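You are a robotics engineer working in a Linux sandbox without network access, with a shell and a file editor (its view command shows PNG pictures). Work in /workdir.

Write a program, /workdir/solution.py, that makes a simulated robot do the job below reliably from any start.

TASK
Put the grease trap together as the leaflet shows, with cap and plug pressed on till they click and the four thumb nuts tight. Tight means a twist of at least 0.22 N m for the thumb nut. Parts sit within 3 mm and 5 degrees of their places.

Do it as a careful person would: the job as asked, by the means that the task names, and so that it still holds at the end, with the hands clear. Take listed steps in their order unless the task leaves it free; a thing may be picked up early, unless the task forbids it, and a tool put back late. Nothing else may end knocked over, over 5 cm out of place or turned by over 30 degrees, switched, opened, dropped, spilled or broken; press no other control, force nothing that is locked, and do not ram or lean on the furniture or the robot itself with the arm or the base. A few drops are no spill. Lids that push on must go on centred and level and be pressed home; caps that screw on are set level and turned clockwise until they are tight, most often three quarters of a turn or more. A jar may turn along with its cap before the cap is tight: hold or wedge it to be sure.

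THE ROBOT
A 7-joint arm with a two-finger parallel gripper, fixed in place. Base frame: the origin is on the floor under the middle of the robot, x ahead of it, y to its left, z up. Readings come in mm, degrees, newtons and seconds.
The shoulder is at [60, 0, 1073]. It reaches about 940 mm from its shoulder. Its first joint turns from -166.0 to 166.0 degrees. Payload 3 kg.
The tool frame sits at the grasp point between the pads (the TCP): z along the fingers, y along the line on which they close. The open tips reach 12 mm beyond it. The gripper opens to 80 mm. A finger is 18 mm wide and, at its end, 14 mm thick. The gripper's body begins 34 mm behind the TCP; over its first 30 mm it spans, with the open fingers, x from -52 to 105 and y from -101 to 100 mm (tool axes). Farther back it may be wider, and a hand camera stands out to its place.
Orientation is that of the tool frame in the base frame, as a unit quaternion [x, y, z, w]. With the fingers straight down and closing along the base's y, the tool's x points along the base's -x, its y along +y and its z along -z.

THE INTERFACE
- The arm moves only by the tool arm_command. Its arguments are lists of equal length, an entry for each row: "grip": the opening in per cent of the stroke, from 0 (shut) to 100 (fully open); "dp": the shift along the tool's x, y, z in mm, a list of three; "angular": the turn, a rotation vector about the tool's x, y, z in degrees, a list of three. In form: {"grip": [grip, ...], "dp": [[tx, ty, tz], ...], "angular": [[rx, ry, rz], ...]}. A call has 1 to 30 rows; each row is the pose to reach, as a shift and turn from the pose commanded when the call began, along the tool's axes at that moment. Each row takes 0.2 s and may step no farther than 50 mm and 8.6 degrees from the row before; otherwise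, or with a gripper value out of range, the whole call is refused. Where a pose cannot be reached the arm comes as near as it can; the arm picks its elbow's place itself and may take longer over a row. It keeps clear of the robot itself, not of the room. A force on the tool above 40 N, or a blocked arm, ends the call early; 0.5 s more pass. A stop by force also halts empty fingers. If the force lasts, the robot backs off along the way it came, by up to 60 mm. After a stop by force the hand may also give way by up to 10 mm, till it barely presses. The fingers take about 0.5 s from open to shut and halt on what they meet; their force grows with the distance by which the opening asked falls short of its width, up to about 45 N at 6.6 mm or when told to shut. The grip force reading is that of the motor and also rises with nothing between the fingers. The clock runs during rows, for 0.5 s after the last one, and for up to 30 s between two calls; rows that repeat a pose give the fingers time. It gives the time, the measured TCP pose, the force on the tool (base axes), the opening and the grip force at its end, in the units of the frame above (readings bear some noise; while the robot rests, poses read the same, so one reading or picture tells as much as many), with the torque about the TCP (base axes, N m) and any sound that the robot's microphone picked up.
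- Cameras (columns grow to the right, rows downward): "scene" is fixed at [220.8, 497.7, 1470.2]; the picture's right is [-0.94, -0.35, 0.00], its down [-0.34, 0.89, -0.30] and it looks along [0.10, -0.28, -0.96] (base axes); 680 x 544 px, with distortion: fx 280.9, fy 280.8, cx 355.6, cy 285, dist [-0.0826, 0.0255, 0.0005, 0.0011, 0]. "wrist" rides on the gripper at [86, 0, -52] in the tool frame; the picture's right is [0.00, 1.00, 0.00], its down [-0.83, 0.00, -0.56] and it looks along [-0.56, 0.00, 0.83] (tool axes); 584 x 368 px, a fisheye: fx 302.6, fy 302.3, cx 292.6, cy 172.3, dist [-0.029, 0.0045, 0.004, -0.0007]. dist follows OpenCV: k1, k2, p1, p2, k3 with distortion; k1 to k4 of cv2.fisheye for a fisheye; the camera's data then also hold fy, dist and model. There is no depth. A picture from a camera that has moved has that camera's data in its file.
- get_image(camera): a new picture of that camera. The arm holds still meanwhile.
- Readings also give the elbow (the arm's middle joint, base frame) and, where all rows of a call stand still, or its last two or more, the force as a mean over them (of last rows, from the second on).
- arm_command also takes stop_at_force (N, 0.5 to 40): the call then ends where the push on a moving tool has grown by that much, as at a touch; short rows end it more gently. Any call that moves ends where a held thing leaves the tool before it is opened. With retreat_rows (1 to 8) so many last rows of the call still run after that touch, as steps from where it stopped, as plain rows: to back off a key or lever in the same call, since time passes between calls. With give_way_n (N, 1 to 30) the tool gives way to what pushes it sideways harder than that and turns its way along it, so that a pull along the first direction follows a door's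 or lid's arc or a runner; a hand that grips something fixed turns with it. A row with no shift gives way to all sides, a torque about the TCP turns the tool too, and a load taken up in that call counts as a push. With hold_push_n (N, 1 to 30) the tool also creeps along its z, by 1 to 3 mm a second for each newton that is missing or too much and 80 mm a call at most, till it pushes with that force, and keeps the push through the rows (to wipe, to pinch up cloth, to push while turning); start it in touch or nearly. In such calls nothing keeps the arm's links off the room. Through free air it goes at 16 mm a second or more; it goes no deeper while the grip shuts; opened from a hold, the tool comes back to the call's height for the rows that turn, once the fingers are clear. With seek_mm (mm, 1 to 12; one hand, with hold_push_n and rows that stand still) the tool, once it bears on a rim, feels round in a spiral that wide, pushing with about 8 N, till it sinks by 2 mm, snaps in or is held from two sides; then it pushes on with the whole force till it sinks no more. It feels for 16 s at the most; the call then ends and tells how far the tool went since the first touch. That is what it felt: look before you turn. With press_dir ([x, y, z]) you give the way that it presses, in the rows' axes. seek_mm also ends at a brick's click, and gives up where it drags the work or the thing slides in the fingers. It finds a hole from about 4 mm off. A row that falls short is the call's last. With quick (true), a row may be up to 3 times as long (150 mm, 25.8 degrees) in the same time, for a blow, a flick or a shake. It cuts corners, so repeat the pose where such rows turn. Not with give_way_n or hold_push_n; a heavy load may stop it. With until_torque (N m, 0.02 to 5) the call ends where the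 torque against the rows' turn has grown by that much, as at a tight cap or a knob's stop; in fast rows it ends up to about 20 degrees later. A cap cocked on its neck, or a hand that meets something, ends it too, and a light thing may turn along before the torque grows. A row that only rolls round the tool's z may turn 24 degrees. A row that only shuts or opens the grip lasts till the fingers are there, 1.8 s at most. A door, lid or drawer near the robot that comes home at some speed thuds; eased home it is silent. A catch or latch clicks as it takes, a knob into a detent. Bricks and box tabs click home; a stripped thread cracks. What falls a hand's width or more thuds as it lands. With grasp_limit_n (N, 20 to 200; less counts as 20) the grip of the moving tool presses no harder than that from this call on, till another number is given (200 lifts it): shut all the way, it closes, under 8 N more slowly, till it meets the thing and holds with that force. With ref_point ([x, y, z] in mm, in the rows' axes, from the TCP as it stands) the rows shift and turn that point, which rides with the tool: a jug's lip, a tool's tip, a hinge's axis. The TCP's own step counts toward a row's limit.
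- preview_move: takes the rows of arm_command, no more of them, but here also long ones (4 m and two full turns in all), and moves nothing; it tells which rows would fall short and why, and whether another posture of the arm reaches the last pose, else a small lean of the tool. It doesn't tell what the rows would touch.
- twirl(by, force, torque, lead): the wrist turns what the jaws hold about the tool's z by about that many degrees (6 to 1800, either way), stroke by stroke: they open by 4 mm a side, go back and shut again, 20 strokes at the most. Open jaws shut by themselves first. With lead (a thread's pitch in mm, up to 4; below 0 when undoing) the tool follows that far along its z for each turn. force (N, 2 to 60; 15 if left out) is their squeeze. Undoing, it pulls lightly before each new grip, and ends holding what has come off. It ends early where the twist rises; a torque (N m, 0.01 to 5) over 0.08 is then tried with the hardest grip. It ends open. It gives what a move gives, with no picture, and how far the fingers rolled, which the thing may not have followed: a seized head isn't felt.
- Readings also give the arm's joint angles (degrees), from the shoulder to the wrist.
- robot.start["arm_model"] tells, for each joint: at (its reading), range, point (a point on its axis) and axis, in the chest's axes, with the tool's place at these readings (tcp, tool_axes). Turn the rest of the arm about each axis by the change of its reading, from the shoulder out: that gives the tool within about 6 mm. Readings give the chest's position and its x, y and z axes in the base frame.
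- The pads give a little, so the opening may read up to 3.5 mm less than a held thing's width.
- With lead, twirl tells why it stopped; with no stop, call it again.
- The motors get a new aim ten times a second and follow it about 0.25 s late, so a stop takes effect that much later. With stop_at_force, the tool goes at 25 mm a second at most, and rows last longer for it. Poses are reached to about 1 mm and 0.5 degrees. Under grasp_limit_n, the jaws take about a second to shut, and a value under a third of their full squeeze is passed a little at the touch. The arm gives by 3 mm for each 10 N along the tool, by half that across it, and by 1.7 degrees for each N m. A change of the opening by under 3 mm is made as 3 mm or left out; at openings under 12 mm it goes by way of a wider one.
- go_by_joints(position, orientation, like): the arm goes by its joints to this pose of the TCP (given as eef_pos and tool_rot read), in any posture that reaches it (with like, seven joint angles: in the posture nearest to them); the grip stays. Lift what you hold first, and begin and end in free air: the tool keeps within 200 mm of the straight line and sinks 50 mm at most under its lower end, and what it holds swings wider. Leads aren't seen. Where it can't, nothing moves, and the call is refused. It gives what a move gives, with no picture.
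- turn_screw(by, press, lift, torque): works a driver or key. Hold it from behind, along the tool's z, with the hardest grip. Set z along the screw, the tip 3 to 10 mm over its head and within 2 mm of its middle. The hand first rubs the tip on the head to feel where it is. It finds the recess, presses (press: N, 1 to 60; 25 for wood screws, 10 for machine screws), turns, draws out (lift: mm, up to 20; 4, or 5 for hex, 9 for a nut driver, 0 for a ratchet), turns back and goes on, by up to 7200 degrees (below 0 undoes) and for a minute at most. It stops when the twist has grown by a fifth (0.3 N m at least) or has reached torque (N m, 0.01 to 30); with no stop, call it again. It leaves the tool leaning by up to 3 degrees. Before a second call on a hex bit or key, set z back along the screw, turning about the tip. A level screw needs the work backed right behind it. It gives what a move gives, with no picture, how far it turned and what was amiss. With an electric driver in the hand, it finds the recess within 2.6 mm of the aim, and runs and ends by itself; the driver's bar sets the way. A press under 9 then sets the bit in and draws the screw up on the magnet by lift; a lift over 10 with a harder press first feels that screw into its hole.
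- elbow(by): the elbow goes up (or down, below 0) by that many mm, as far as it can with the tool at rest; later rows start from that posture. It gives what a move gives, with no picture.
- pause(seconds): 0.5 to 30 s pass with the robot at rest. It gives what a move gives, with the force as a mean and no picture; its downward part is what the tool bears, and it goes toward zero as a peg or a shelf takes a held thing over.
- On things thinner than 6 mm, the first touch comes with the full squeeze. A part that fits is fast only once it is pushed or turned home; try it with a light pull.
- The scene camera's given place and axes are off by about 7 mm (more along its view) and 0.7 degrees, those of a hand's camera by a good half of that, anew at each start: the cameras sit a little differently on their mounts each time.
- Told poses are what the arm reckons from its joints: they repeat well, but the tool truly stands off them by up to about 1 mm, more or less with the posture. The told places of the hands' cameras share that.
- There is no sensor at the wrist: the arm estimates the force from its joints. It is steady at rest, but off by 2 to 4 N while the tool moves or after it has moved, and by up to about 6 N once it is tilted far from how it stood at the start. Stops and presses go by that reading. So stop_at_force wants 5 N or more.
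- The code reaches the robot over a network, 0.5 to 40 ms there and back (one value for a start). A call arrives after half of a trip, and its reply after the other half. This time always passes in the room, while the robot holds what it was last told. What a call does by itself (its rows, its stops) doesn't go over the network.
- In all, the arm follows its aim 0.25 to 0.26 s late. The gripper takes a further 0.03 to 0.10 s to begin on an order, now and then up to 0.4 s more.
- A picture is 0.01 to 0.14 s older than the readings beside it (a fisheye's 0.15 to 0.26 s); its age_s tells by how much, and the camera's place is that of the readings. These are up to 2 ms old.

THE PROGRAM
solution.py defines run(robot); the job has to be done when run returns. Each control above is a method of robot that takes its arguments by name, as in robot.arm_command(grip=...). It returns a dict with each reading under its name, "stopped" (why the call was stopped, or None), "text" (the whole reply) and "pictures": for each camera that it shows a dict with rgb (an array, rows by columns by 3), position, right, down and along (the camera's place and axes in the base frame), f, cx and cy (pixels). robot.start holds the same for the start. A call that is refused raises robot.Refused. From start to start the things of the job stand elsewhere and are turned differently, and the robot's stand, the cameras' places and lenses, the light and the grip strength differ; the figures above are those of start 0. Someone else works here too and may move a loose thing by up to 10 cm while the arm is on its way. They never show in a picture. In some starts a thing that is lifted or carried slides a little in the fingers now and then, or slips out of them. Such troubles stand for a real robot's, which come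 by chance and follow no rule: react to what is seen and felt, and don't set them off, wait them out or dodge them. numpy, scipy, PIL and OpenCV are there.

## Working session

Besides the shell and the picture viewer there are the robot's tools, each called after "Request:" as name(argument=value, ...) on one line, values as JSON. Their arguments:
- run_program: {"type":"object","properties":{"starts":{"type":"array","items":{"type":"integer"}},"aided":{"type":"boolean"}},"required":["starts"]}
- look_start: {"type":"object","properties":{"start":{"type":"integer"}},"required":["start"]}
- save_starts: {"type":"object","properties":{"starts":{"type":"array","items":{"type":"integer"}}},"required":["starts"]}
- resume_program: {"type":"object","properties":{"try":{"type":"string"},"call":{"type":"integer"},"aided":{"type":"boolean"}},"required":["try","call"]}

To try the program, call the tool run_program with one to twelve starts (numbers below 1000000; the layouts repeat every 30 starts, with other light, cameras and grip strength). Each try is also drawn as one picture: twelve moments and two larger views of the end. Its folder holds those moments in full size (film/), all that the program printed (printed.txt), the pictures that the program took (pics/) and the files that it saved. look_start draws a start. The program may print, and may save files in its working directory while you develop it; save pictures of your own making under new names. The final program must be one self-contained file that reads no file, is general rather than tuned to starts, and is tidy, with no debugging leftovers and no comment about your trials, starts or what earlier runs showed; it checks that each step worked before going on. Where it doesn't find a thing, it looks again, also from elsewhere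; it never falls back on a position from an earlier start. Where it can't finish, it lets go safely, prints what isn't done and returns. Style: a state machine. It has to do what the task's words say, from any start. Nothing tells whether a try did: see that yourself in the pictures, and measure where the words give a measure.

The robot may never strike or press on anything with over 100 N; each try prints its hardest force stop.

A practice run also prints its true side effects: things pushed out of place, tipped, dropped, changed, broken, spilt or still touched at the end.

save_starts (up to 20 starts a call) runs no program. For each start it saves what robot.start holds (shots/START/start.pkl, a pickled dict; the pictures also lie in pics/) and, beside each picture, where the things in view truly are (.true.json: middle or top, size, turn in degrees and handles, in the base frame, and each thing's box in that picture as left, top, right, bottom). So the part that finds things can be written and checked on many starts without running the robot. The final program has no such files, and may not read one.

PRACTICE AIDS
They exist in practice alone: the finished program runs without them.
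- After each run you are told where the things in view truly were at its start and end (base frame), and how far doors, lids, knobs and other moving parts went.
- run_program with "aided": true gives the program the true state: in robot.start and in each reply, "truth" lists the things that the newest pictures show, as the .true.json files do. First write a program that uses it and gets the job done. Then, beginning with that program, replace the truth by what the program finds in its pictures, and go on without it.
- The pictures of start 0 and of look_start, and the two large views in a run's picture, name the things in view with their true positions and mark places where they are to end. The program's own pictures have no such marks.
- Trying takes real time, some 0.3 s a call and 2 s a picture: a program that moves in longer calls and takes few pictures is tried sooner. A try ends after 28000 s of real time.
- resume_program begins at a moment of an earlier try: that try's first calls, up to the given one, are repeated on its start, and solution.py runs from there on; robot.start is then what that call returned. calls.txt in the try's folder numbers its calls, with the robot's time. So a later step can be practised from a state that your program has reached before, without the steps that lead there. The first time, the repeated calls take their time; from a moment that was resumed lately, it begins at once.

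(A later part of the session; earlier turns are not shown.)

```bash
cd /workdir && cat src/f_job.py
```

```text
# ---------------------------------------------------------------- the job

AWKWARD = 8.0                # a washer that would cost more to take is towed to a better place first


class Stuck(Exception):
    """The job can't be taken any further."""


def viewpoints(point, height, back):
    """Poses from which the hand's camera has a point in view, each from another side."""
    poses = []
    for spin in (0, 90, -60, 45, 135, -30, 180):
        ahead = yawed(azimuth(point) + spin)[:, 0]
        pose = drawn_in((at_height(point - back * ahead, height), hand_axes(bearing(ahead))), WRIST_FAR - 10)
        if in_reach(pose) and apart(pose[0], SHOULDER) > 280 and (point - pose[0]) @ ahead > back - 40:
            poses.append(pose)
    return poses or [from_polar([azimuth(point), 300, height, 180, 0, 0])]


class Job:
    """A state machine: each state is a method that does its share and returns the next state."""

    def __init__(self, robot):
        self.robot, self.arm, self.bench = robot, Arm(robot), Bench()
        self.mount = np.zeros(6)
        self.steps = []              # what is still to do
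        self.tries = Counter()
        self.views = []              # the pictures in which the trap, and later the part at hand, was measured
        self.grasp = None
        self.held = None             # the part's pose in the tool's frame, while it is in the hand
        self.yaws = None             # the held part's turns about its seat
        self.thread = None           # of the nut that was run down last

    def run(self):
        state = self.survey
        try:
            while state:
                state = self.advance(state)
        except (Stuck, self.robot.Refused) as trouble:
            self.give_up(trouble)

    def advance(self, state):
        try:
            return state()
        except Slipped:
            return self.lost

    @property
    def step(self):
        return self.steps[0]

    @property
    def kind(self):
        return self.steps[0].kind

    def attempt(self, what, limit):
        """Counts the attempts at something within the present step, up to a limit."""
        key = what, *self.steps[:1]
        self.tries[key] += 1
        if self.tries[key] > limit:
            raise Stuck(f"{limit} attempts to {what} have failed")
        return self.tries[key]

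    # ---- moving and looking

    def safe_height(self):
        return OVER_ALL + max(15.0, np.linalg.norm(self.held[0]) if self.held else 0.0)

    def travel(self, pose, exactly=True):
        """Goes to a pose, passing over all that stands on the bench."""
        for extra in (0, 0, 50):
            stopped = self.arm.travel(pose, self.safe_height() + extra)
            if (stopped or not self.held) and self.arm.straighten(self.safe_height() + 55):
                stopped = self.arm.travel(pose, self.safe_height() + extra)
            if not stopped or (stopped == SHORT and not exactly):
                return
        raise Stuck("the arm's way is blocked")

    def look(self):
        picture = self.robot.get_image(camera="wrist")["pictures"]["wrist"]
        return View(picture, self.arm.pose[0], self.arm.opening, self.mount)

    def look_at(self, point, variant=0, height=1040.0, back=70.0):
        poses = viewpoints(point, max(height, self.safe_height()), back)
        poses = [pose for pose in poses if not self.bench.hides(carry(pose, CAMERA_PLACE), point)] or poses
        self.travel(poses[variant % len(poses)], exactly=False)
        return self.hide_held(self.look())

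    def hide_held(self, view):
        if self.held:
            view.hide(carry(compose(view.tool, self.held), corners(*self.kind.extent + [[-3], [3]])))
        return view

    def track_trap(self, view):
        """Corrects the trap's pose from a picture; False if that doesn't show it where it was."""
        edges, rise = (rim_edges, 0.0) if self.bench.wanted(LID) else (lid_edges, LID_Z)
        fit = Fit([view], edges, shifted(self.bench.trap, UP * rise), (2, 2, 0, 0, 0, 0.7), (5, 3, 2))
        if fit.support > 0.6 and fit.shown > 0.12:
            self.bench.trap = shifted(fit.pose, -UP * rise)
            return True
        return False

    def locate_trap(self):
        """Looks at the trap from above, and follows it if it has been moved."""
        for variant in range(6):
            old = self.bench.trap
            view = self.look_at(old[0], variant, 1060.0 + 40 * (variant > 0))
            kind, z = (TRAP, TABLE) if self.bench.wanted(LID) else (LID, TABLE + LID_Z)
            for (place, axes), score in sightings(kind, view, z, 0.0 if self.steps else 6.0):
                if score > 0.6 and apart(place, old[0]) < 170:
                    self.bench.trap = standing(*place[:2], wrap(bearing(axes[:, 0]), bearing(old[1][:, 0]) - 90, 180))
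                    if not self.steps:
                        return
                    break
            if self.track_trap(view) and apart(self.bench.trap[0], old[0]) < 5:
                return
        raise Stuck("the trap isn't to be seen")

    def measure(self, thing):
        """Looks at a loose thing from two sides; False if it isn't there."""
        self.views = [self.look_at(thing.middle, 2 * thing.visits + side) for side in (0, 1)]
        for view in self.views:
            self.bench.note(view)
        return thing.confirm(self.views, thing.kind in self.bench.astray) and thing in self.bench.things

    def measure_held(self, view):
        """Corrects the part's pose in the hand from a picture; False if it has slid too far to tell."""
        expected = compose(view.tool, self.held)
        if self.kind in (CAP, PLUG, WASHER, NUT):
            fit = Fit([view], hub_edges if self.kind is NUT else self.kind.edges, expected, (3, 1, 0, 0, 0, 0), (8, 5, 2.5))
            return fit.support > 0.35 and apart(fit.pose[0], expected[0]) < 3.0
        freedom = (4, 4, 4, 3, 3, 3) if self.kind is LID or self.grasp.roll else (4, 1, 4, 1, 4, 1)
        for tip, sag in [(t, s) for s in (0, 6) for t in (0, 4, -4, 9, -9)]:
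            guess = compose(view.tool, compose((np.array([0.0, 0.0, sag]), turn([0, tip, 0])), self.held))
            fit = Fit([view], self.kind.edges, guess, freedom, (10, 6, 4, 2.5))
            if fit.support > 0.68:
                self.held = compose(inverse(view.tool), fit.pose)
                return True
        return False

    def shows_seated(self, view, step):
        target = step.target(self.bench.trap)
        fit = fit_part(step.kind, [view], target, 1.0, 3.0)
        return fit.support > (0.3 if step.kind in PLATES else 0.48) and np.linalg.norm(fit.pose[0] - target[0]) < 3.5

    def in_place(self, step):
        """Whether a picture from one of several sides shows a step's part on its seat."""
        for variant in range(3):
            view = self.look_at(step.target(self.bench.trap)[0], variant, 1010.0, 30.0)
            if step.kind is not LID and not self.track_trap(view):
                self.locate_trap()
            elif self.shows_seated(view, step):
                return True
        return False

    def over_seat(self):
        return compose(self.arm.pose, self.held)[0][2] - TABLE - self.step.seat[2]

    def let_go(self):
        self.arm.least_opening, self.held, self.yaws = 0.0, None, None
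        self.arm.send([self.arm.pose])
        self.arm.grip(self.kind.width + JAW_PLAY)

    def withdraw(self, grasp):
        self.arm.along([pose for pose in grasp.way_out() if pose[0][2] > self.arm.aim[0][2]] or [self.arm.aim], 20)

    # ---- states: getting to know the bench

    def survey(self):
        stations = [(a, 370) for a in (100, 70, 40, 10, -20)] + [(a, 600) for a in (-10, 20, 50, 80)]
        for angle, radius in 2 * stations:
            self.travel(from_polar([angle, radius, 1080, 0, 0, 0]), exactly=False)
            self.views.append(self.look())
            if len(self.views) >= 5:
                seen = [sighting for view in self.views[-5:] for sighting in sightings(TRAP, view, TABLE, 6.0)]
                pose, score = max(seen, key=lambda sighting: sighting[1], default=(None, 0.0))
                if score > 0.65:
                    self.bench.trap = standing(*pose[0][:2], bearing(pose[1][:, 0]))
                    return self.calibrate
        raise Stuck("the trap wasn't found")

    def calibrate(self):
        """Finds the camera's error and the trap's pose together, from views all round the empty trap."""
        self.attempt("measure the trap", 4)
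        centre, views = self.bench.trap[0], []
        for spin, back, height in ((90, 60, 1060), (-90, 60, 1060), (0, 60, 1060), (0, 0, 965)):
            ahead = yawed(azimuth(centre) + spin)[:, 0]
            pose = at_height(centre - back * ahead, height), hand_axes(bearing(ahead))
            self.travel(drawn_in(pose, WRIST_FAR - 4), exactly=False)
            views.append(self.look())
        rough = Fit(views, rim_edges, self.bench.trap, (9, 9, 0, 0, 0, 3), (14, 9, 6, 4, 3), np.zeros(6))
        ends = [spun(rough.pose, angle) for angle in (0, 180)]
        socket = ring(20.7, [SOCKET[2]], SOCKET)
        blue = [np.mean([np.nan_to_num(view.read("is blue", carry(end, socket)[None])) for view in views]) for end in ends]
        fit = Fit(views, empty_trap_edges, ends[np.argmax(blue)], (9, 9, 0, 0, 0, 3), (10, 6, 4, 3, 2), np.zeros(6))
        if np.ptp(blue) < 0.15 or min(map(fit.support_in, views)) < 0.5:
            self.locate_trap()
            return self.calibrate
        self.mount, self.bench.trap = fit.change[6:], fit.pose
        for view in self.views + views[:3]:
            view.remount(self.mount)
            self.bench.note(view)
        self.steps = leaflet(self.bench.trap)
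        return self.find

    def search(self):
        """Looks over the bench, place by place, till a new part of the wanted kind shows, upright or not."""
        bench, variant = self.bench, self.attempt("search for it", 3) - 1
        bench.astray.add(self.kind)
        places = [from_polar([azimuth(bench.trap[0]) + a, r, TABLE, 0, 0, 0])[0] for r in (400, 620, 800) for a in (-50, -25, 0, 22, 44)]
        places += list(carry(bench.trap, [(0, 0, LID_Z), (210, 0, 0), (-210, 0, 0), (0, 160, 0), (0, -160, 0)]))
        while places:
            places.sort(key=lambda place: apart(place, self.arm.pose[0]))
            bench.note(self.look_at(places.pop(0), variant))
            if any(thing.belief > SURE and not thing.visits for thing in bench.ranked(self.kind)):
                return self.find
        for thing in bench.things:
            thing.visits = 0
        return self.find

    def gather(self):
        """While the pipe is still loose: has it tow out any washer that lies too far behind the trap for the hand."""
        bench = self.bench
        if self.attempt("gather the washers", 4) == 1:
            for side in (-100, 100):
                bench.note(self.look_at(bench.trap[0] + yawed(azimuth(bench.trap[0])) @ [180, side, 0]))
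        for washer in bench.found(WASHER) if self.tries["gather the washers", self.step] < 4 else []:
            far = apart(washer.middle, SHOULDER) > 760
            if far and self.measure(washer) and awkwardness(bench, washer) > AWKWARD:
                self.steps.insert(0, Step(PIPE, tuple(carry(inverse(bench.trap), washer.pose[0] + 3 * UP)), tows=washer))
                break
        return self.bring if self.held else self.find

    # ---- states: fetching a part

    def find(self):
        """Picks one of the wanted parts, those on the lid first and fallen ones last, and plans how to take it."""
        fresh = [thing for thing in self.bench.ranked(self.kind) if thing.visits < 4]
        things = [thing for thing in fresh[:self.bench.wanted(self.kind)] if thing.belief > SURE]
        if not things and (not fresh or self.attempt("follow a faint sighting", 18) % 6 == 1):
            return self.search
        self.attempt("find it", 30)
        things = [t for t in things if t.level >= ON_LID] or [t for t in things if not t.fallen] or things or fresh[:1]
        choice = plan_grasp(self.step, self.bench, things) if len(things) > 1 else None
        thing = choice.thing if choice else things[0]
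        self.grasp = plan_grasp(self.step, self.bench, [thing]) if self.measure(thing) else None
        return self.approach if self.grasp else self.find

    def approach(self):
        """Goes down to just over the part, and looks whether it is still there."""
        thing, way = self.grasp.thing, self.grasp.way_out(HOVER)
        self.arm.gap = self.kind.width + JAW_PLAY
        self.travel(way[-1], exactly=False)
        if self.arm.along(way[::-1], 12, stop_at_force=12):
            return self.back_off
        view, play = self.look(), float(tilt(thing.pose) > 0.1)
        fit = fit_part(self.kind, [view] + (self.views if self.kind in PLATES else []), thing.pose, 5.0, 2 * play, 5 * play)
        if fit.support_in(view) < 0.5 or apart(fit.pose[0], thing.pose[0]) > 7:
            return self.back_off
        thing.pose = fit.pose
        return self.take

    def take(self):
        arm, grasp, kind = self.arm, self.grasp, self.kind
        way, skew = grasp.way_out(0.0, HOVER), np.sin(np.radians(grasp.roll))
        if arm.along(way[::-1], 4, stop_at_force=10):
            return self.back_off
        arm.grip(0.0)
        if not max(kind.width - 5, kind.width / 2) < arm.opening < kind.width + 2.5 + 25 * abs(skew):
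            self.let_go()
            return self.back_off
        arm.least_opening, arm.sounds = kind.width / 2, ""
        place, axes = grasp.held()
        self.held = place - (arm.pose[0] - way[0][0]) @ way[0][1] * [1, 0, 1], axes
        self.bench.taken(grasp.thing)
        # Jaws that lean sideways tilt a plate; the hand yields by as much, so that its stand stays where it is.
        give = -kind.hold * skew * (kind in PLATES) * at_height(way[0][1][:, 1], 0.0)
        way, rest = ([drawn_in(shifted(pose, give)) for pose in part] for part in (way, grasp.way_out(HOVER)))
        if arm.along(way, 5, stop_at_force=25) not in (None, SHORT):
            return self.leave
        stopped = arm.along(rest, 25)
        return self.set_down if grasp.aside or stopped not in (None, SHORT) else self.bring

    def leave(self):
        """The part doesn't come free: lowers it again, and lets go."""
        self.arm.line(self.grasp.pose(), 3, stop_at_force=10)
        self.let_go()
        self.attempt("lift it", 3)
        self.bench.things.append(self.grasp.thing)
        return self.back_off

    def back_off(self):
        self.grasp.thing.failed.append(self.grasp.pose())
        self.bench.astray.add(self.kind)
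        self.withdraw(self.grasp)
        return self.find

    def set_down(self):
        """Stands the part on the bench, to take it afresh."""
        self.stand_on_bench()
        self.attempt("get a good hold of it", 8)
        self.locate_trap()
        return self.find

    def stand_on_bench(self):
        arm, kind, plan = self.arm, self.kind, plan_set_down(self.bench, self.grasp)
        if kind.period:
            way = [compose(pose, compose(plan.held(), inverse(self.held))) for pose in plan.way_out()]
        else:
            lowest = carry(compose(plan.pose(), self.held), kind.body)[:, 2].min()
            way = [shifted(pose, UP * (plan.thing.level - lowest)) for pose in plan.way_out()]
        way = [drawn_in(pose) for pose in way]
        if arm.aim[0][2] > way[-1][0][2] - 5 or apart(arm.aim[0], way[0][0]) > 100:
            self.travel(way[-1], exactly=False)
        way = [pose for pose in way[::-1] if pose[0][2] <= arm.aim[0][2] + 1] or [arm.aim]
        if not arm.along(way[:-2] or [arm.aim], 12, stop_at_force=10):
            arm.along(way[-2:] + [shifted(way[-1], -UP * 4)], 3, stop_at_force=7)
        middle = middle_of(kind, compose(arm.pose, self.held))
        self.let_go()
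        self.bench.things.append(Thing(kind, plan.thing.pose if kind.period else standing(*middle[:2], z=plan.thing.level), 1.5))
        self.withdraw(plan)

    def lost(self):
        """The part has slipped out of the fingers: it may have fallen onto its seat, or onto the bench."""
        where = self.arm.pose[0]
        self.let_go()
        self.attempt("keep hold of it", 5)
        self.bench.astray.add(self.kind)
        if apart(where, self.grasp.thing.pose[0]) < 90:
            self.withdraw(self.grasp)
        if apart(where, self.step.target(self.bench.trap)[0]) < 70:
            return self.retake if self.step.early or self.step.tows else self.check
        self.bench.note(self.look_at(at_height(where, TABLE)))
        return self.find

    def retake(self):
        """Takes hold again of a part that has stopped short of its place; if it isn't there, it has fallen off."""
        self.attempt("fit it", 4)
        step, bench = self.step, self.bench
        target = step.target(bench.trap)
        self.views = [self.look_at(target[0], side, 1040.0, 30.0) for side in (0, 1)]
        fits = [fit_part(step.kind, self.views, shifted(target, UP * over), 6.0, 6.0, 5.0) for over in np.arange(0, step.hover, 11)]
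        fit = best_of(fits)
        bench.astray.add(step.kind)
        for view in self.views:
            bench.note(view)
        if fit.support < 0.55:
            return self.find
        bench.things.append(Thing(step.kind, fit.pose, 1.5))
        self.grasp = plan_grasp(step, bench, bench.things[-1:])
        return self.approach if self.grasp else self.find

    # ---- states: fitting a part

    def hand(self, over):
        return hand_at(self.step, self.bench.trap, self.held, self.yaws[0], over)

    def can_place(self):
        cost, self.yaws = plan_placing(self.step, self.bench, self.held, None if self.yaws is None else self.yaws[0])
        return cost < 100

    def bring(self):
        """Holds the part over its seat, and looks at how it sits in the hand and where the trap is."""
        if not self.can_place():
            return self.set_down
        self.travel(drawn_in(self.hand(self.step.hover)))
        view = self.look()
        may_retake = self.kind not in PLATES and self.tries["get a good hold of it", self.step] < 4
        if not self.measure_held(view) and may_retake:
            return self.set_down
        if self.kind is not LID and not self.step.tows and not self.track_trap(self.hide_held(view)):
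            self.locate_trap()
        if self.kind is NUT and not (self.shows_seated(view, self.washer_step()) or self.in_place(self.washer_step())):
            return self.step_back
        if not self.can_place():
            return self.set_down
        hover = drawn_in(self.hand(self.step.hover))
        if apart(hover[0], self.arm.aim[0]) > 12 or angle_between(hover, self.arm.aim) > 8:
            self.travel(hover)
        self.arm.line(hover, 4)
        return self.tow if self.step.tows else self.insert

    def washer_step(self):
        return next(step for step in self.bench.done if step.kind is WASHER and step.seat[:2] == self.step.seat[:2])

    def step_back(self):
        """The washer has left the nut's stud: puts the nut down, to fit the washer again first."""
        self.stand_on_bench()
        self.attempt("keep its washer on the stud", 3)
        self.steps.insert(0, self.washer_step())
        self.bench.done.remove(self.step)
        self.bench.astray.add(WASHER)
        self.bench.note(self.look_at(self.step.target(self.bench.trap)[0]))
        return self.find

    def tow(self):
        """Feels the pipe down over the washer, and draws that along."""
        arm, washer, start = self.arm, self.step.tows, self.hand(0.0)
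        route = plan_towing(self.bench, washer, start, self.held)
        arm.line(shifted(start, UP * 14), 12, stop_at_force=10)
        for offset in [0 * UP] + [yawed(angle + 18 * r)[:, 0] * r for r in (1.8, 3.4) for angle in range(0, 360, 60)]:
            arm.along([shifted(start, offset + UP * 11), shifted(start, offset - UP)], 2, stop_at_force=6)
            if self.over_seat() < 2.5:
                arm.along([shifted(pose, offset) for pose in route], 8, stop_at_force=12)
                washer.pose = standing(*compose(arm.pose, self.held)[0][:2])
                break
            arm.line(shifted(arm.aim, UP * 5), 3)
        arm.line(drawn_in(shifted(arm.aim, UP * 30)), 8)
        self.steps.pop(0)
        self.yaws = None
        return self.gather

    def seated(self):
        """Whether the held part is down; a plate that has slid in the fingers gets there sooner than expected."""
        play = 22.0 if self.kind in PLATES else {NUT: 1.6, CAP: 3.0, PLUG: 3.0}.get(self.kind, 5.0)
        return self.over_seat() < self.step.early + play

    def push_down(self, force):
        if not self.seated():
            self.arm.line(shifted(self.arm.aim, UP * (self.step.early - 4 - self.over_seat())), 3, stop_at_force=force)

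    def insert(self):
        step, arm = self.step, self.arm
        arm.along([self.hand(step.hover - 10), self.hand(step.early - 4)], 3, stop_at_force=8)
        self.push_down(8)
        if not self.seated():
            arm.send([arm.aim] * 5, hold_push_n=8, seek_mm=4, press_dir=(-UP @ arm.aim[1]).tolist())
            self.push_down(6)
        if self.kind in PLATES and not self.seated() and self.over_seat() < 105:
            arm.grip(self.kind.width + JAW_PLAY)    # a plate that is askew in its guides comes straight when it is let go
            arm.grip(0.0)
            self.push_down(8)
        if self.kind is NUT:
            return self.screw if 4.5 < self.over_seat() < 11.5 else self.draw_out
        return self.release if self.seated() else self.draw_out

    def draw_out(self):
        self.arm.line(drawn_in(shifted(self.arm.aim, UP * (self.step.hover - self.over_seat()))), 8)
        count = self.attempt("seat it", 6)
        if self.kind is LID or (self.kind not in PLATES and count % 2 == 0):
            return self.set_down
        self.locate_trap()
        return self.bring

    def release(self):
        self.let_go()
        self.arm.line(drawn_in(shifted(self.arm.aim, UP * 30)), 10)
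        return self.press if self.kind in PRESSED else self.check

    def press(self):
        """Pushes the part home with the finger tips, harder each time; a cap or a plug has to click."""
        arm, gap = self.arm, 14.0 if self.kind is PIPE else 0.0
        home = plan_press(self.step, self.bench, gap)
        above = drawn_in(shifted(home, UP * (self.step.early + 10)))
        pushes = (lambda: arm.along([shifted(home, -UP * 14)], 1.2, stop_at_force=30),
                  lambda: arm.send([arm.aim] * 15, hold_push_n=30),
                  lambda: arm.send([shifted(home, -UP * 18)] * 2))
        arm.gap = gap
        self.travel(above)
        for push in pushes:
            arm.along([shifted(home, UP * (self.step.early + 3))], 4, stop_at_force=10)
            push()
            down = arm.pose[0][2] - home[0][2] < 2.5
            arm.line(above, 8)
            if down and (self.kind is PIPE or "snap" in arm.sounds or "click" in arm.sounds):
                return self.check
        return self.retake

    def screw(self):
        """Runs the nut down loosely. None is tightened before all are on, as the jolt can throw a bare washer off."""
        place, axes = self.step.target(self.bench.trap)
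        self.thread = Thread(self.arm, self.held, bearing(axes[:, 0]) + self.yaws, place[2])
        if self.thread.run_down():
            return self.release
        self.thread.undo()
        return self.draw_out

    def tighten(self):
        """Takes hold again of a nut that has been run down, and turns it till it is tight."""
        arm, nut = self.arm, self.step.thread
        self.attempt("tighten it", 3)
        if not self.in_place(self.step):
            return self.tighten
        arm.gap = NUT.width + JAW_PLAY
        nut.foot, nut.angle = at_height(self.step.target(self.bench.trap)[0], nut.foot[2]), nut.first
        above = drawn_in(shifted(nut.hand(nut.first), UP * 30))
        self.travel(above)
        if not arm.line(nut.hand(nut.first), 4, stop_at_force=10):
            arm.grip(0.0)
        tight = abs(arm.opening - NUT.width) < 5 and nut.tighten()
        self.let_go()
        arm.line(drawn_in(shifted(arm.aim, UP * 30)), 10)
        return self.check if tight else self.tighten

    def check(self):
        if not self.in_place(self.step):
            return self.tighten if self.step.thread else self.retake
        step = self.steps.pop(0)
        self.bench.done += [] if step.thread else [step]
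        if step.kind is NUT and not step.thread:
            x, y, _ = carry(inverse(self.bench.trap), self.thread.foot)
            self.steps.append(Step(NUT, (x, y, step.seat[2]), thread=self.thread))
        for thing in self.bench.things:
            thing.visits = 0
        if not self.steps:
            return self.finish
        return self.tighten if self.step.thread else self.gather if self.kind is PIPE else self.find

    def finish(self):
        self.clear_hand()
        print("The grease trap is together.")

    def clear_hand(self):
        self.arm.line(drawn_in(shifted(self.arm.aim, UP * max(1080 - self.arm.aim[0][2], 0.0))), 30)

    def give_up(self, trouble):
        with suppress(Stuck, Slipped, self.robot.Refused):
            if self.held:
                self.stand_on_bench()
        self.arm.grip(min(self.arm.opening + JAW_PLAY, STROKE))
        self.clear_hand()
        left = [("tighten the " if step.thread else "fit the ") + step.kind.name for step in self.steps if not step.tows]
        print(f"Not finished: {trouble}. Still to do: {', '.join(left) or 'everything'}.")


def run(robot):
    Job(robot).run()
```

```bash
cd /workdir && cat src/e_plan.py
```

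```text
# ---------------------------------------------------------------- the leaflet


@dataclass(eq=False)
class Step:
    kind: Kind
    seat: tuple              # where the part's foot belongs, in the trap's frame
    yaw: float = 0.0
    early: float = 0.0       # how far over its seat the part may stand before it is pressed or screwed home
    lean: float = 0.0        # how far it may be tilted on its way in
    tows: object = None      # the washer, if the pipe only serves to tow one
    thread: object = None    # how far the nut has been run down, if the step is to tighten it

    @property
    def hover(self):
        """How far over its seat the part is clear of the whole trap."""
        return STUD_Z + 19 - self.seat[2]

    def target(self, trap, yaw=0.0):
        return compose(trap, (np.array(self.seat, float), yawed(self.yaw + yaw)))


def leaflet(trap):
    """The steps in their order. The studs go crosswise, the farthest first, while there is most choice of parts."""
    studs = np.array(sorted(STUDS, key=lambda stud: -apart(carry(trap, (*stud, 0)), SHOULDER)))[[0, 3, 1, 2]]
    return [Step(SCREEN, (-46.3, 0, FLOOR_Z), 90), Step(WEIR, (6.2, 0, FLOOR_Z), 90), Step(SCUM, (57.8, 0, FLOOR_Z), 90),
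            Step(BASKET, (-92.7, 0, LEDGE_Z), 90, lean=6.0), Step(PIPE, (SOCKET[0], 0, FLOOR_Z), early=20.0),
            Step(CAP, (SOCKET[0], 0, 117.5), early=3.0), Step(LID, (0, 0, LID_Z)), Step(PLUG, (PLUG_X, 0, 151.3), early=1.2),
            *[Step(WASHER, (*stud, 157.0)) for stud in studs], *[Step(NUT, (*stud, 166.0), early=7.3) for stud in studs]]


# ---------------------------------------------------------------- where the loose things are


SURE = 0.35                  # the belief at which a thing counts as found


@dataclass(eq=False)
class Thing:
    kind: Kind
    pose: tuple
    belief: float = 0.0      # grows with each sighting, fades when it should have been seen
    distance: float = 1e4    # from the camera when its pose was measured
    visits: int = 0
    failed: list = field(default_factory=list)    # the hand's poses in grasps that came to nothing

    @property
    def middle(self):
        return middle_of(self.kind, self.pose)

    @property
    def fallen(self):
        return tilt(self.pose) > 25

    @property
    def level(self):
        """The height of what it rests on."""
        return (ON_LID if self.middle[2] > ON_LID else TABLE) if self.fallen else self.pose[0][2]

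    def covers(self, points, margin=1.0):
        return np.all(np.abs(carry(inverse(self.pose), points)[..., :2]) < self.kind.extent[1, :2] + margin, axis=-1)

    def confirm(self, views, astray):
        """Measures its pose in pictures from several sides, upright unless it is astray; False if they don't show it."""
        kind = self.kind
        fit = fit_part(kind, views, standing(*self.middle[:2], z=self.level) if self.fallen else self.pose, 6.0)
        if astray and kind.tilts and fit.support < 0.85:
            leaning = fit_part(kind, views, fit.pose, 3.0, 4.0, 12.0, (7, 5, 4, 2.5))
            lying = fit_fallen(kind, views, self.middle, bearing(self.pose[1][:, 2]), self.level)
            fit = leaning if leaning.support > max(fit.support + 0.15, 0.75) else fit
            fit = lying if tilt(lying.pose) > 45 and lying.support > max(fit.support + 0.08, 0.6) else fit
        self.visits += 1
        if fit.support < 0.5 or fit.shown < 0.3:
            self.belief *= 0.2
            return False
        self.pose, self.belief, self.distance = fit.pose, 1.5, 400.0
        return True


@dataclass
class Bench:
    trap: tuple = None
    things: list = field(default_factory=list)
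    done: list = field(default_factory=list)      # the steps whose parts are fitted
    astray: set = field(default_factory=set)      # the kinds that may have fallen over, or onto the lid
    vacant: list = field(default_factory=list)    # things as they stood before they were taken

    def wanted(self, kind):
        return kind.count - sum(step.kind is kind for step in self.done)

    def ranked(self, kind):
        return sorted((thing for thing in self.things if thing.kind is kind), key=lambda thing: -thing.belief)

    def found(self, kind):
        return [thing for thing in self.ranked(kind)[:self.wanted(kind)] if thing.belief > SURE]

    def assembly(self):
        return np.vstack([carry(self.trap, TRAP.body), *(carry(step.target(self.trap), step.kind.body) for step in self.done)])

    def obstacles(self, but=None):
        """Points on all that is in the way, or in the way of taking this thing."""
        loose = [carry(thing.pose, thing.kind.body) for kind in PARTS for thing in self.found(kind) if thing is not but]
        rack = [carry(thing.pose, RACK) for thing in self.vacant + self.things if thing.kind in PLATES and thing.belief > SURE]
        points = np.vstack([self.assembly(), *loose, *([] if but and but.kind in PLATES else rack)])
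        return points[(points[:, 2] > but.level + 1) & ~but.covers(points)] if but in self.things else points

    def hides(self, eye, point):
        """Whether the trap stands between the eye and a point on the bench."""
        heights = np.linspace(point[2], max(ON_LID, point[2]), 8)[:, None]
        sight = carry(inverse(self.trap), point + (eye - point) * (heights - point[2]) / (eye[2] - point[2]))
        return bool(np.all(np.abs(sight[1:, :2]) < (RIM_X + 10, RIM_Y + 10), axis=1).any()
                    or not self.wanted(LID) and np.all(np.abs(sight[-1, :2]) < (LID_X + 10, LID_Y + 10)))

    def in_sight(self, view, thing):
        top = thing.middle + UP * thing.kind.height / 2
        way, length = unit(top - view.eye), np.linalg.norm(top - view.eye)
        if way[2] > -0.6 or not view.shows(view.project(carry(thing.pose, thing.kind.body))).all():
            return False
        offset = self.obstacles(thing) - view.eye
        return not np.any((offset @ way < length) & (np.linalg.norm(np.cross(offset, way), axis=1) < 20))

    def possible(self, thing):
        """Whether a loose thing can be where it seems to be."""
        offset = np.abs(carry(inverse(self.trap), thing.middle)[:2])
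        if thing.level > ON_LID - 5:
            seats = [step.target(self.trap)[0] for step in self.done if step.kind is thing.kind]
            return np.all(offset < (LID_X, LID_Y)) and all(apart(seat, thing.middle) > 15 for seat in seats)
        hosts = [host for kind in (LID, BASKET) for host in self.found(kind) if host is not thing]
        if thing.kind not in PLATES and any(place.covers(thing.middle, 20) for place in self.vacant if place.kind in PLATES):
            return False
        return np.any(offset > (RIM_X, RIM_Y)) and not any(host.belief > 1 and host.covers(thing.middle) for host in hosts)

    def note(self, view):
        """Takes in what a picture shows of the parts that are still wanted."""
        for kind in filter(self.wanted, PARTS):
            astray, seen = kind in self.astray, []
            levels = [kind.foot] + [ON_LID] * (astray and not self.wanted(LID))
            for pose, score in [sighting for z in levels for sighting in sightings(kind, view, z, fallen=astray)]:
                new = Thing(kind, pose)
                same = [t for t in self.ranked(kind) if np.linalg.norm(t.middle - new.middle) < max(14, kind.size / 3)]
                thing = same[0] if same else new
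                self.things += [] if same else [thing]
                thing.belief = min(thing.belief + score - 0.25, 1.5)
                distance = np.linalg.norm(pose[0] - view.eye) / score
                if distance < 1.3 * thing.distance:
                    thing.pose, thing.distance = pose, distance
                seen.append(thing)
            for thing in self.ranked(kind):
                if thing not in seen and self.in_sight(view, thing):
                    thing.belief = 0.5 * thing.belief - 0.05
        self.things = [thing for thing in self.things if thing.belief > 0 and self.possible(thing)]

    def taken(self, thing):
        self.things = [other for other in self.things if np.linalg.norm(other.middle - thing.middle) > 20]
        if thing.level == thing.kind.foot and not thing.fallen:
            self.vacant.append(replace(thing))


# ---------------------------------------------------------------- planning grasps

ROOMY = 12.0                 # clearance beyond which more is no better
OVER_ALL = TABLE + 205.0     # nothing of the job reaches this high
HOVER = 50.0                 # over a grasp, for the last look
HOPELESS, DETOUR = 300.0, 40.0    # costs: of what can't be done, and of setting a part down on the way
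SPINS = np.arange(-95.0, 190.0, 5.0)
JAW_PLAY = 12.0              # how much wider than a part the jaws open for it


def hand_boxes(gap):
    """The gripper, the way that its jaws shut and its camera as boxes (low corner, high corner) in the tool's frame."""
    boxes = [((-26, -103, -126), (26, 103, -34)), ((-52, -19, -98), (105, 19, -39)), ((-33, -35, -110), (33, 35, -45)),
             ((-45, -45, -200), (45, 45, -105)), ((-26, -92, -150), (26, 0, -126))]
    inner = max(gap - JAW_PLAY, 0.0) / 2
    for thick, back, front in ((15, -4, 12), (21, -20, -4), (27, -34, -20)):
        boxes += [((-10, inner, back), (10, gap / 2 + thick, front)), ((-10, -gap / 2 - thick, back), (10, -inner, front))]
    return np.array(boxes, float)


BODY_CORNERS = np.vstack([corners(*box) for box in hand_boxes(0)[:2]])


def box_distance(boxes, pose, points):
    """How far the nearest point is from boxes that stand at a pose; below zero if it is inside."""
    local = carry(inverse(pose), points).T
    beyond = np.abs(local[:, None] - boxes.mean(1).T[..., None]) - np.ptp(boxes, axis=1).T[..., None] / 2
    deepest = beyond.max(0).min(initial=ROOMY)
    return deepest if deepest < 0 else np.sqrt((np.maximum(beyond, 0) ** 2).sum(0).min(initial=ROOMY ** 2))


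def forearm_distance(pose, points):
    """How far the nearest point is from the wrist and the forearm, which stands out to its left."""
    down = pose[1][:, 2]
    back = pose[0] - WRIST_BACK * down
    left = unit(np.cross(down, SHOULDER - back))
    inward = np.cross(left, down)
    wrist = back + WRIST_SIDE * inward
    span = np.linalg.norm(SHOULDER - wrist)
    rise = np.degrees(np.arccos(min((FOREARM ** 2 + span ** 2 - UPPER_ARM ** 2) / (2 * FOREARM * span), 1.0))) + 10
    forearm = turn(left * rise) @ unit(SHOULDER - wrist)
    offset = points[points[:, 2] > min(back[2], wrist[2]) - 110] - wrist
    beside, least = offset @ left, ROOMY
    flat = offset - beside[:, None] * left
    for way, length, right_end, left_end in ((forearm, 200, 20, 138), (-inward, WRIST_SIDE, -56, 56)):
        radial = np.linalg.norm(flat - np.clip(flat @ way, 0, length)[:, None] * way, axis=1) - 54
        beyond = np.array([radial, np.maximum(right_end - beside, beside - left_end)])
        least = np.where(beyond.max(0) < 0, beyond.max(0), np.hypot(*np.maximum(beyond, 0))).min(initial=least)
    tube = offset - np.clip(offset @ forearm, 120, 380)[:, None] * forearm
    return min(least, np.linalg.norm(tube, axis=1).min(initial=1e3) - 60)


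def clearance(poses, gap, points, kind=None, held=None, floor=TABLE):
    """The least distance between the points and the hand, the wrist and what is held, over these poses."""
    boxes = hand_boxes(gap)
    least = min(ROOMY, carry(poses[0], BODY_CORNERS)[:, 2].min() - floor)
    spread = np.hypot(*(points - poses[0][0]).T[:2])
    for pose in poses:
        drift = apart(pose[0], poses[0][0])
        if held:
            part = compose(pose, held)
            near = points[(spread < drift + kind.size + 70) & (points[:, 2] > part[0][2] - 40)]
            least = min(least, box_distance(kind.extent[None], part, near))
        near = points[(spread < drift + 190) & (points[:, 2] > pose[0][2] - 30)]
        least = min(least, box_distance(boxes, pose, near))
        least = min(least, forearm_distance(pose, points))
        if least < -8:
            break
    return least


def crowding(room):
    return (ROOMY - room) ** 2 / 8 + (60.0 if room < 1.5 else 0.0)


def strain(pose):
    """A cost for standing at the end of the arm's reach or of the wrist's turn."""
    if not in_reach(pose):
        return HOPELESS
    spin = to_polar(pose)[3]
    return 0.3 * max(wrist_distance(pose) - 700, 0.0) + 0.01 * abs(spin - 10) + 0.5 * max(abs(spin - 45) - 145, 0.0)


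@dataclass
class Grasp:
    thing: Thing
    turn: float              # the hand's heading, counted from the thing's x if it has one
    pitch: float = 0.0
    roll: float = 0.0
    offset: float = 0.0
    slant: float = 0.0       # 0 if the way in and out is upright, 1 if it runs along the fingers
    swerve: float = 0.0      # how much that way leads to the hand's left
    aside: bool = False      # the thing has to be set down and taken again before it can be fitted

    def pose(self, aligned=False):
        """The hand's pose; aligned leaves out the roll, which the thing follows once it is gripped."""
        thing, kind, lean = self.thing, self.thing.kind, np.radians([self.pitch, self.roll])
        heading = self.turn + (bearing(thing.pose[1][:, 0]) if kind.period else 0.0)
        aim = carry(thing.pose, UP * (kind.waist if thing.fallen else kind.hold)) + yawed(heading)[:, 0] * self.offset
        dip = 12 * np.cos(lean).prod() + np.abs(np.sin(lean)) @ [9.0, (kind.width + JAW_PLAY) / 2 + 15]
        return (at_height(aim, max(aim[2], thing.level + (2.0 if thing.fallen else kind.floor) + dip)),
                hand_axes(heading, self.pitch, 0.0 if aligned else self.roll))

    def held(self):
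        """The thing's pose in the tool's frame; a round one that stands upright counts as turned like the hand."""
        pose, hold = self.thing.pose, UP * self.thing.kind.hold
        if not (self.thing.kind.period or self.thing.fallen):
            pose = carry(pose, hold) - hold, yawed(self.turn)
        return compose(inverse(self.pose(aligned=True)), pose)

    def way_out(self, low=0.0, high=None):
        """The hand's poses from one height over the grasp to another, by default till all is cleared."""
        place, axes = self.pose()
        high = max(OVER_ALL - self.thing.level, HOVER) if high is None else high
        drift = self.slant * (axes[:, 2] / axes[2, 2] - UP) + self.swerve * at_height(axes[:, 1], 0.0)
        return [drawn_in((place + UP * rise + drift * max(rise - 10, 0.0), axes))
                for rise in np.linspace(low, high, int((high - low) / 18) + 2)]

    def room(self, way, points):
        return clearance(way, self.thing.kind.width + JAW_PLAY, points, self.thing.kind, self.held(), self.thing.level)

    def righting(self):
        """The tilt that is left when the hand's pitch has brought the thing nearest to upright, and that pitch."""
        axis = yawed(-self.turn) @ self.thing.pose[1][:, 2]
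        upright = self.pitch + np.degrees(np.arctan2(axis[0], axis[2]))
        pitches = range(-56, 47, 2) if self.thing.kind is PIPE else range(-46, 27, 2)
        return min((abs(wrap(upright - pitch)), pitch) for pitch in pitches)


def hand_at(step, trap, held, yaw, over=0.0):
    """The hand's pose when the part is so far over its seat, tilted no more than the arm's length asks for."""
    place, axes = shifted(step.target(trap, yaw), UP * over)
    for lean in np.arange(0.0, step.lean + 0.1, 0.5):
        pose = compose((place, turn(-lean * yawed(azimuth(place))[:, 1]) @ axes), inverse(held))
        if wrist_distance(pose) < WRIST_FAR - 3:
            break
    return pose


def longest_run(flags):
    best, first = (0, 0), 0
    for k, flag in enumerate(flags):
        first = first if flag else k + 1
        best = max(best, (first, k + 1), key=lambda run: run[1] - run[0])
    return best


def plan_placing(step, bench, held, earlier=None):
    """The cost of setting a part that is held like this, and the turns about its seat to use, the first one first."""
    kind, seat, points = step.kind, step.target(bench.trap), bench.assembly()
    points = points[points[:, 2] > seat[0][2] + 1]
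    yaws = np.arange(0, 360, kind.period) if kind.period else azimuth(seat[0]) + SPINS[::-1] - bearing(seat[1][:, 0])
    costs = np.zeros(len(yaws))
    for k, yaw in enumerate(yaws):
        way = [hand_at(step, bench.trap, held, yaw, step.early + over) for over in (0, 15, 30)]
        cost = max(strain(way[0]), strain(hand_at(step, bench.trap, held, yaw, step.hover)))
        costs[k] = cost + crowding(clearance(way, kind.width + JAW_PLAY, points)) if cost < HOPELESS else cost
    if kind is not NUT:
        best = np.argmin(costs + (0.0 if earlier is None else 0.1 * np.abs(wrap(yaws - earlier))))
        return costs[best], yaws[[best]]
    first, last = longest_run(costs < 40)
    return (np.mean(costs[first:last]) + 300 / (last - first), yaws[first:last]) if last - first > 10 else (HOPELESS, yaws)


def turns_for(thing):
    """The headings of the hand that a thing's shape leaves open."""
    if thing.kind.period:
        return 0.0, 180.0
    if thing.fallen and tilt(thing.pose) < 150:
        return bearing(thing.pose[1][:, 2]) + np.array([0.0, 180.0])
    return azimuth(thing.pose[0]) + np.arange(-100, 201, 10)


def best_grasp(bench, things, leans, further_cost):
    """The cheapest of the grasps with these leans, (cost, pitch, roll, offset), and a clear way; or None."""
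    least, best = HOPELESS, None
    obstacles = {thing: bench.obstacles(thing) for thing in things}
    for lean_cost, *lean in sorted(leans):
        for thing in things if lean_cost < least else []:
            for cost, turn_ in sorted((lean_cost + strain(Grasp(thing, t, *lean).pose()), t) for t in turns_for(thing)):
                grasp = Grasp(thing, turn_, *lean)
                if cost >= least:
                    break
                cost += further_cost(grasp) + 10 * max(1.0 - thing.belief, 0.0)
                cost += 25 * sum(angle_between(grasp.pose(), pose) < 15 for pose in thing.failed)
                bound = cost + crowding(grasp.room([grasp.pose()], obstacles[thing])) if cost < least else cost
                for slant, swerve in [(s, w) for w in (0, 0.3, -0.3) for s in ((0, 1) if any(lean[:2]) else (0,))]:
                    grasp = Grasp(thing, turn_, *lean, slant, swerve)
                    way = grasp.way_out() if bound < least - 0.5 else []
                    if way and all(wrist_distance(pose) >= WRIST_NEAR for pose in way):
                        total = cost + crowding(grasp.room(way, obstacles[thing])) + 10 * abs(swerve)
                        least, best = (total, grasp) if total < least else (least, best)
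    return best


def plan_grasp(step, bench, things):
    """The best way to take one of these things so that it can be set in its place, if need be by way of the bench."""
    kind, known = step.kind, {}
    if things[0].fallen:
        return plan_righting(bench, things[0])

    def placing_cost(grasp):
        key = grasp.pitch, grasp.roll, grasp.offset, grasp.turn if kind.period else 0
        if key not in known:
            own_room = box_distance(hand_boxes(0)[:2], inverse(grasp.held()), kind.body)
            height = grasp.pose()[0][2] - grasp.thing.level
            overlap = kind.height + 12 - height - kind.width / 2 * abs(np.sin(np.radians(grasp.roll)))
            askew = grasp.roll and not kind.period
            cost = HOPELESS if askew else plan_placing(step, bench, grasp.held())[0]
            aside = not kind.period and cost > DETOUR
            known[key] = crowding(own_room) + (HOPELESS if grasp.roll and overlap < 5 else DETOUR if aside else cost), aside
        return known[key]

    offsets = np.linspace(-kind.leeway, kind.leeway, 7) if kind.leeway else [0.0]
    leans = [(0.5 * abs(p) + 1.5 * abs(r) + 6 * abs(o) / max(kind.leeway, 1), p, r, o)
             for p in range(-44, 45 if step.tows else 29, 4) for r in range(-18, 19, 3) for o in offsets]
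    best = best_grasp(bench, [t for t in things if not t.fallen], leans, lambda grasp: placing_cost(grasp)[0])
    return best and replace(best, aside=placing_cost(best)[1])


def plan_righting(bench, thing):
    """The grasp across a fallen part that lets the hand turn it farthest towards upright."""
    ends = [thing]
    if thing.kind is PIPE:
        ends.append(replace(thing, pose=compose(thing.pose, (UP * PIPE.height, turn([0, 180, 0])))))
    leans = [(0.1 * abs(p) + 1.5 * abs(r), p, r, 0.0) for p in range(-46, 27, 4) for r in (0, -6, 6)]
    best = best_grasp(bench, ends, leans, lambda grasp: grasp.righting()[0] + 0.1 * abs(grasp.righting()[1]))
    return best and replace(best, aside=True)


def narrowness(place, points):
    """A cost for using a place that has come free; those of the large parts lie well within the bench."""
    point = place.pose[0]
    return (crowding(min(np.hypot(*(points - point).T[:2]).min() / 10, ROOMY)) + 6.0 * (place.kind.size < 50)
            + strain((point + UP * 15, hand_axes(azimuth(point)))) / 10)


def plan_set_down(bench, grasp):
    """Where to put down what is held: a round part on the roomiest place that has come free, others where they were."""
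    kind, points = grasp.thing.kind, bench.obstacles()
    if kind.period:
        return grasp
    costs = {Thing(kind, standing(*place.pose[0][:2]), 1.0): narrowness(place, points)
             for place in bench.vacant if place.kind not in PLATES}
    pitch = grasp.righting()[1] if grasp.thing.fallen else grasp.pitch
    return best_grasp(bench, list(costs), [(0.0, pitch, 0.0, 0.0)], lambda other: costs[other.thing]) or grasp


def awkwardness(bench, washer):
    """A cost for taking this washer once the lid is on."""
    later = replace(bench, done=leaflet(bench.trap)[:-2 * len(STUDS)], things=bench.things + [washer])
    grasp = best_grasp(later, [washer], [(0.1 * abs(p), p, 0.0, 0.0) for p in (0, 8, 16)], lambda grasp: 0.0)
    return crowding(grasp.room(grasp.way_out(), later.obstacles(washer))) + 0.1 * abs(grasp.pitch) if grasp else HOPELESS


def plan_towing(bench, washer, hand, held):
    """The hand's poses while the pipe draws a washer, in a line or a bow, to a place where it will be easy to take."""
    (start, axes), points = compose(hand, held), bench.obstacles(washer)
    least, best = HOPELESS, [hand]
    for length in range(40, 270, 20):
        for shift in [yawed(azimuth(start) + way)[:, 0] * length for way in range(90, 271, 6)]:
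            options = []
            for spin, bow in [(s, b) for s in (0, 20, -20) for b in (0, 0.2, -0.2)]:
                poses = [compose((start + shift * share + np.cross(UP, shift) * bow * np.sin(np.pi * share),
                                  yawed(spin * share) @ axes), inverse(held)) for share in np.linspace(0, 1, length // 15 + 1)]
                cost = length / 40 + 5 * abs(bow) + max(map(strain, poses))
                room = clearance(poses[::-1], PIPE.width, points, PIPE, held) if cost < least else 0.0
                options.append((cost + crowding(room), poses))
            cost, poses = min(options, key=lambda option: option[0])
            if cost < min(least, 25):
                cost += awkwardness(bench, Thing(WASHER, standing(*(start + shift)[:2]), 1.5))
                least, best = (cost, poses) if cost < least else (least, best)
    return best


def plan_press(step, bench, gap):
    """The hand's pose when its finger tips rest on the part and that is home."""
    top = step.target(bench.trap)[0] + UP * step.kind.height
    points = bench.assembly()
    options = []
    for pitch in (0.0, 4.0, 8.0, 12.0):
        for spin in SPINS[::2]:
            axes = hand_axes(azimuth(top) + spin, pitch)
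            pose = top - 12 * axes[:, 2] + UP * 9 * np.sin(np.radians(pitch)), axes
            options.append((pitch + strain(pose) + crowding(clearance([pose], gap, points)), pose))
    return min(options, key=lambda option: option[0])[1]


# ---------------------------------------------------------------- screwing a nut down

THREAD_PITCH = 1.25
FREE_RUN, FULL_RUN = 1750.0, 2450.0    # a nut comes down after turning by an angle between these
TIGHT = 0.42                 # N m; well over the 0.22 asked for, as the torque is only estimated


class Thread:
    """Turns a held nut down its stud in strokes, between the first and the last of the given angles."""

    def __init__(self, arm, held, angles, seat_height):
        self.arm, self.held, self.seat_height = arm, held, seat_height
        self.first, self.last = angles[0], angles[-1]
        self.foot, self.angle = at_height(compose(arm.pose, held)[0], seat_height + 6.8), self.first
        self.turned = 0.0
        self.idle = [arm.twist]      # torque readings while the nut runs freely

    def hand(self, angle):
        """The hand's pose at an angle about the stud; with the jaws shut it follows the thread."""
        fall = 0.0 if self.arm.gap else (self.angle - angle) * THREAD_PITCH / 360
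        return compose((at_height(self.foot, max(self.foot[2] - fall, self.seat_height)), yawed(angle)), inverse(self.held))

    def swing(self, angle, step, **options):
        angles = np.linspace(self.angle, angle, int(np.ceil(abs(angle - self.angle) / step)) + 1)[1:]
        stopped = self.arm.send([self.hand(a) for a in (*angles, angle)], quick=step > 8, **options)
        if stopped:
            angle += wrap(bearing(compose(self.arm.pose, self.held)[1][:, 0]) - angle, -60.0 if angle < self.angle else -300.0)
        self.turned += 0.0 if self.arm.gap else self.angle - angle
        self.foot, self.angle = compose(self.hand(angle), self.held)[0], angle
        return stopped

    def regrip(self, angle):
        self.arm.grip(NUT.width + JAW_PLAY)
        self.swing(angle, 22.0)
        self.arm.grip(0.0)

    def load(self):
        return self.arm.twist - np.median(self.idle)

    def stroke(self, most, step, torque):
        """Turns on by so much at most; tells whether the torque has stopped it."""
        if self.angle - self.last < 10:
            self.regrip(self.first)
        return bool(self.swing(max(self.angle - most, self.last), step, until_torque=torque))

    def run_down(self):
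        """Brings the nut to just over its washer; False if it hasn't taken the thread, or jams on it."""
        while self.turned < FREE_RUN - 10:
            if self.stroke(FREE_RUN - self.turned, 15.0 if self.turned else 8.0, 0.6):
                if self.proves_tight():
                    return self.turned > FREE_RUN - 400
            else:
                self.idle.append(self.arm.twist)
            if compose(self.arm.pose, self.held)[0][2] > self.seat_height + 9.4:
                return False
        return True

    def tighten(self):
        while self.turned < FULL_RUN + 700:
            felt = self.stroke(140.0, 5.0, 0.5) or self.load() > 0.2 or self.turned > FULL_RUN
            if felt and self.proves_tight():
                return True
        return False

    def proves_tight(self):
        """Turns on in small steps till the torque is surely high enough, or the pads slip on a tight nut."""
        loads = []
        while len(loads) < 24:
            if self.angle - self.last < (3 if loads else 30):
                self.regrip(self.first)
            self.swing(self.angle - 3, 3.0)
            loads.append(self.load())
            if len(loads) >= 3 and np.mean(loads[-3:]) > TIGHT:
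                return True
            if len(loads) == 5 and np.mean(loads) < 0.1:
                return False
        return np.convolve(loads, np.full(6, 1 / 6), "valid").max() > 0.33

    def undo(self):
        while self.turned > 1:
            if self.first - self.angle < 10:
                self.regrip(self.last)
            self.swing(self.first, 8.0)
```

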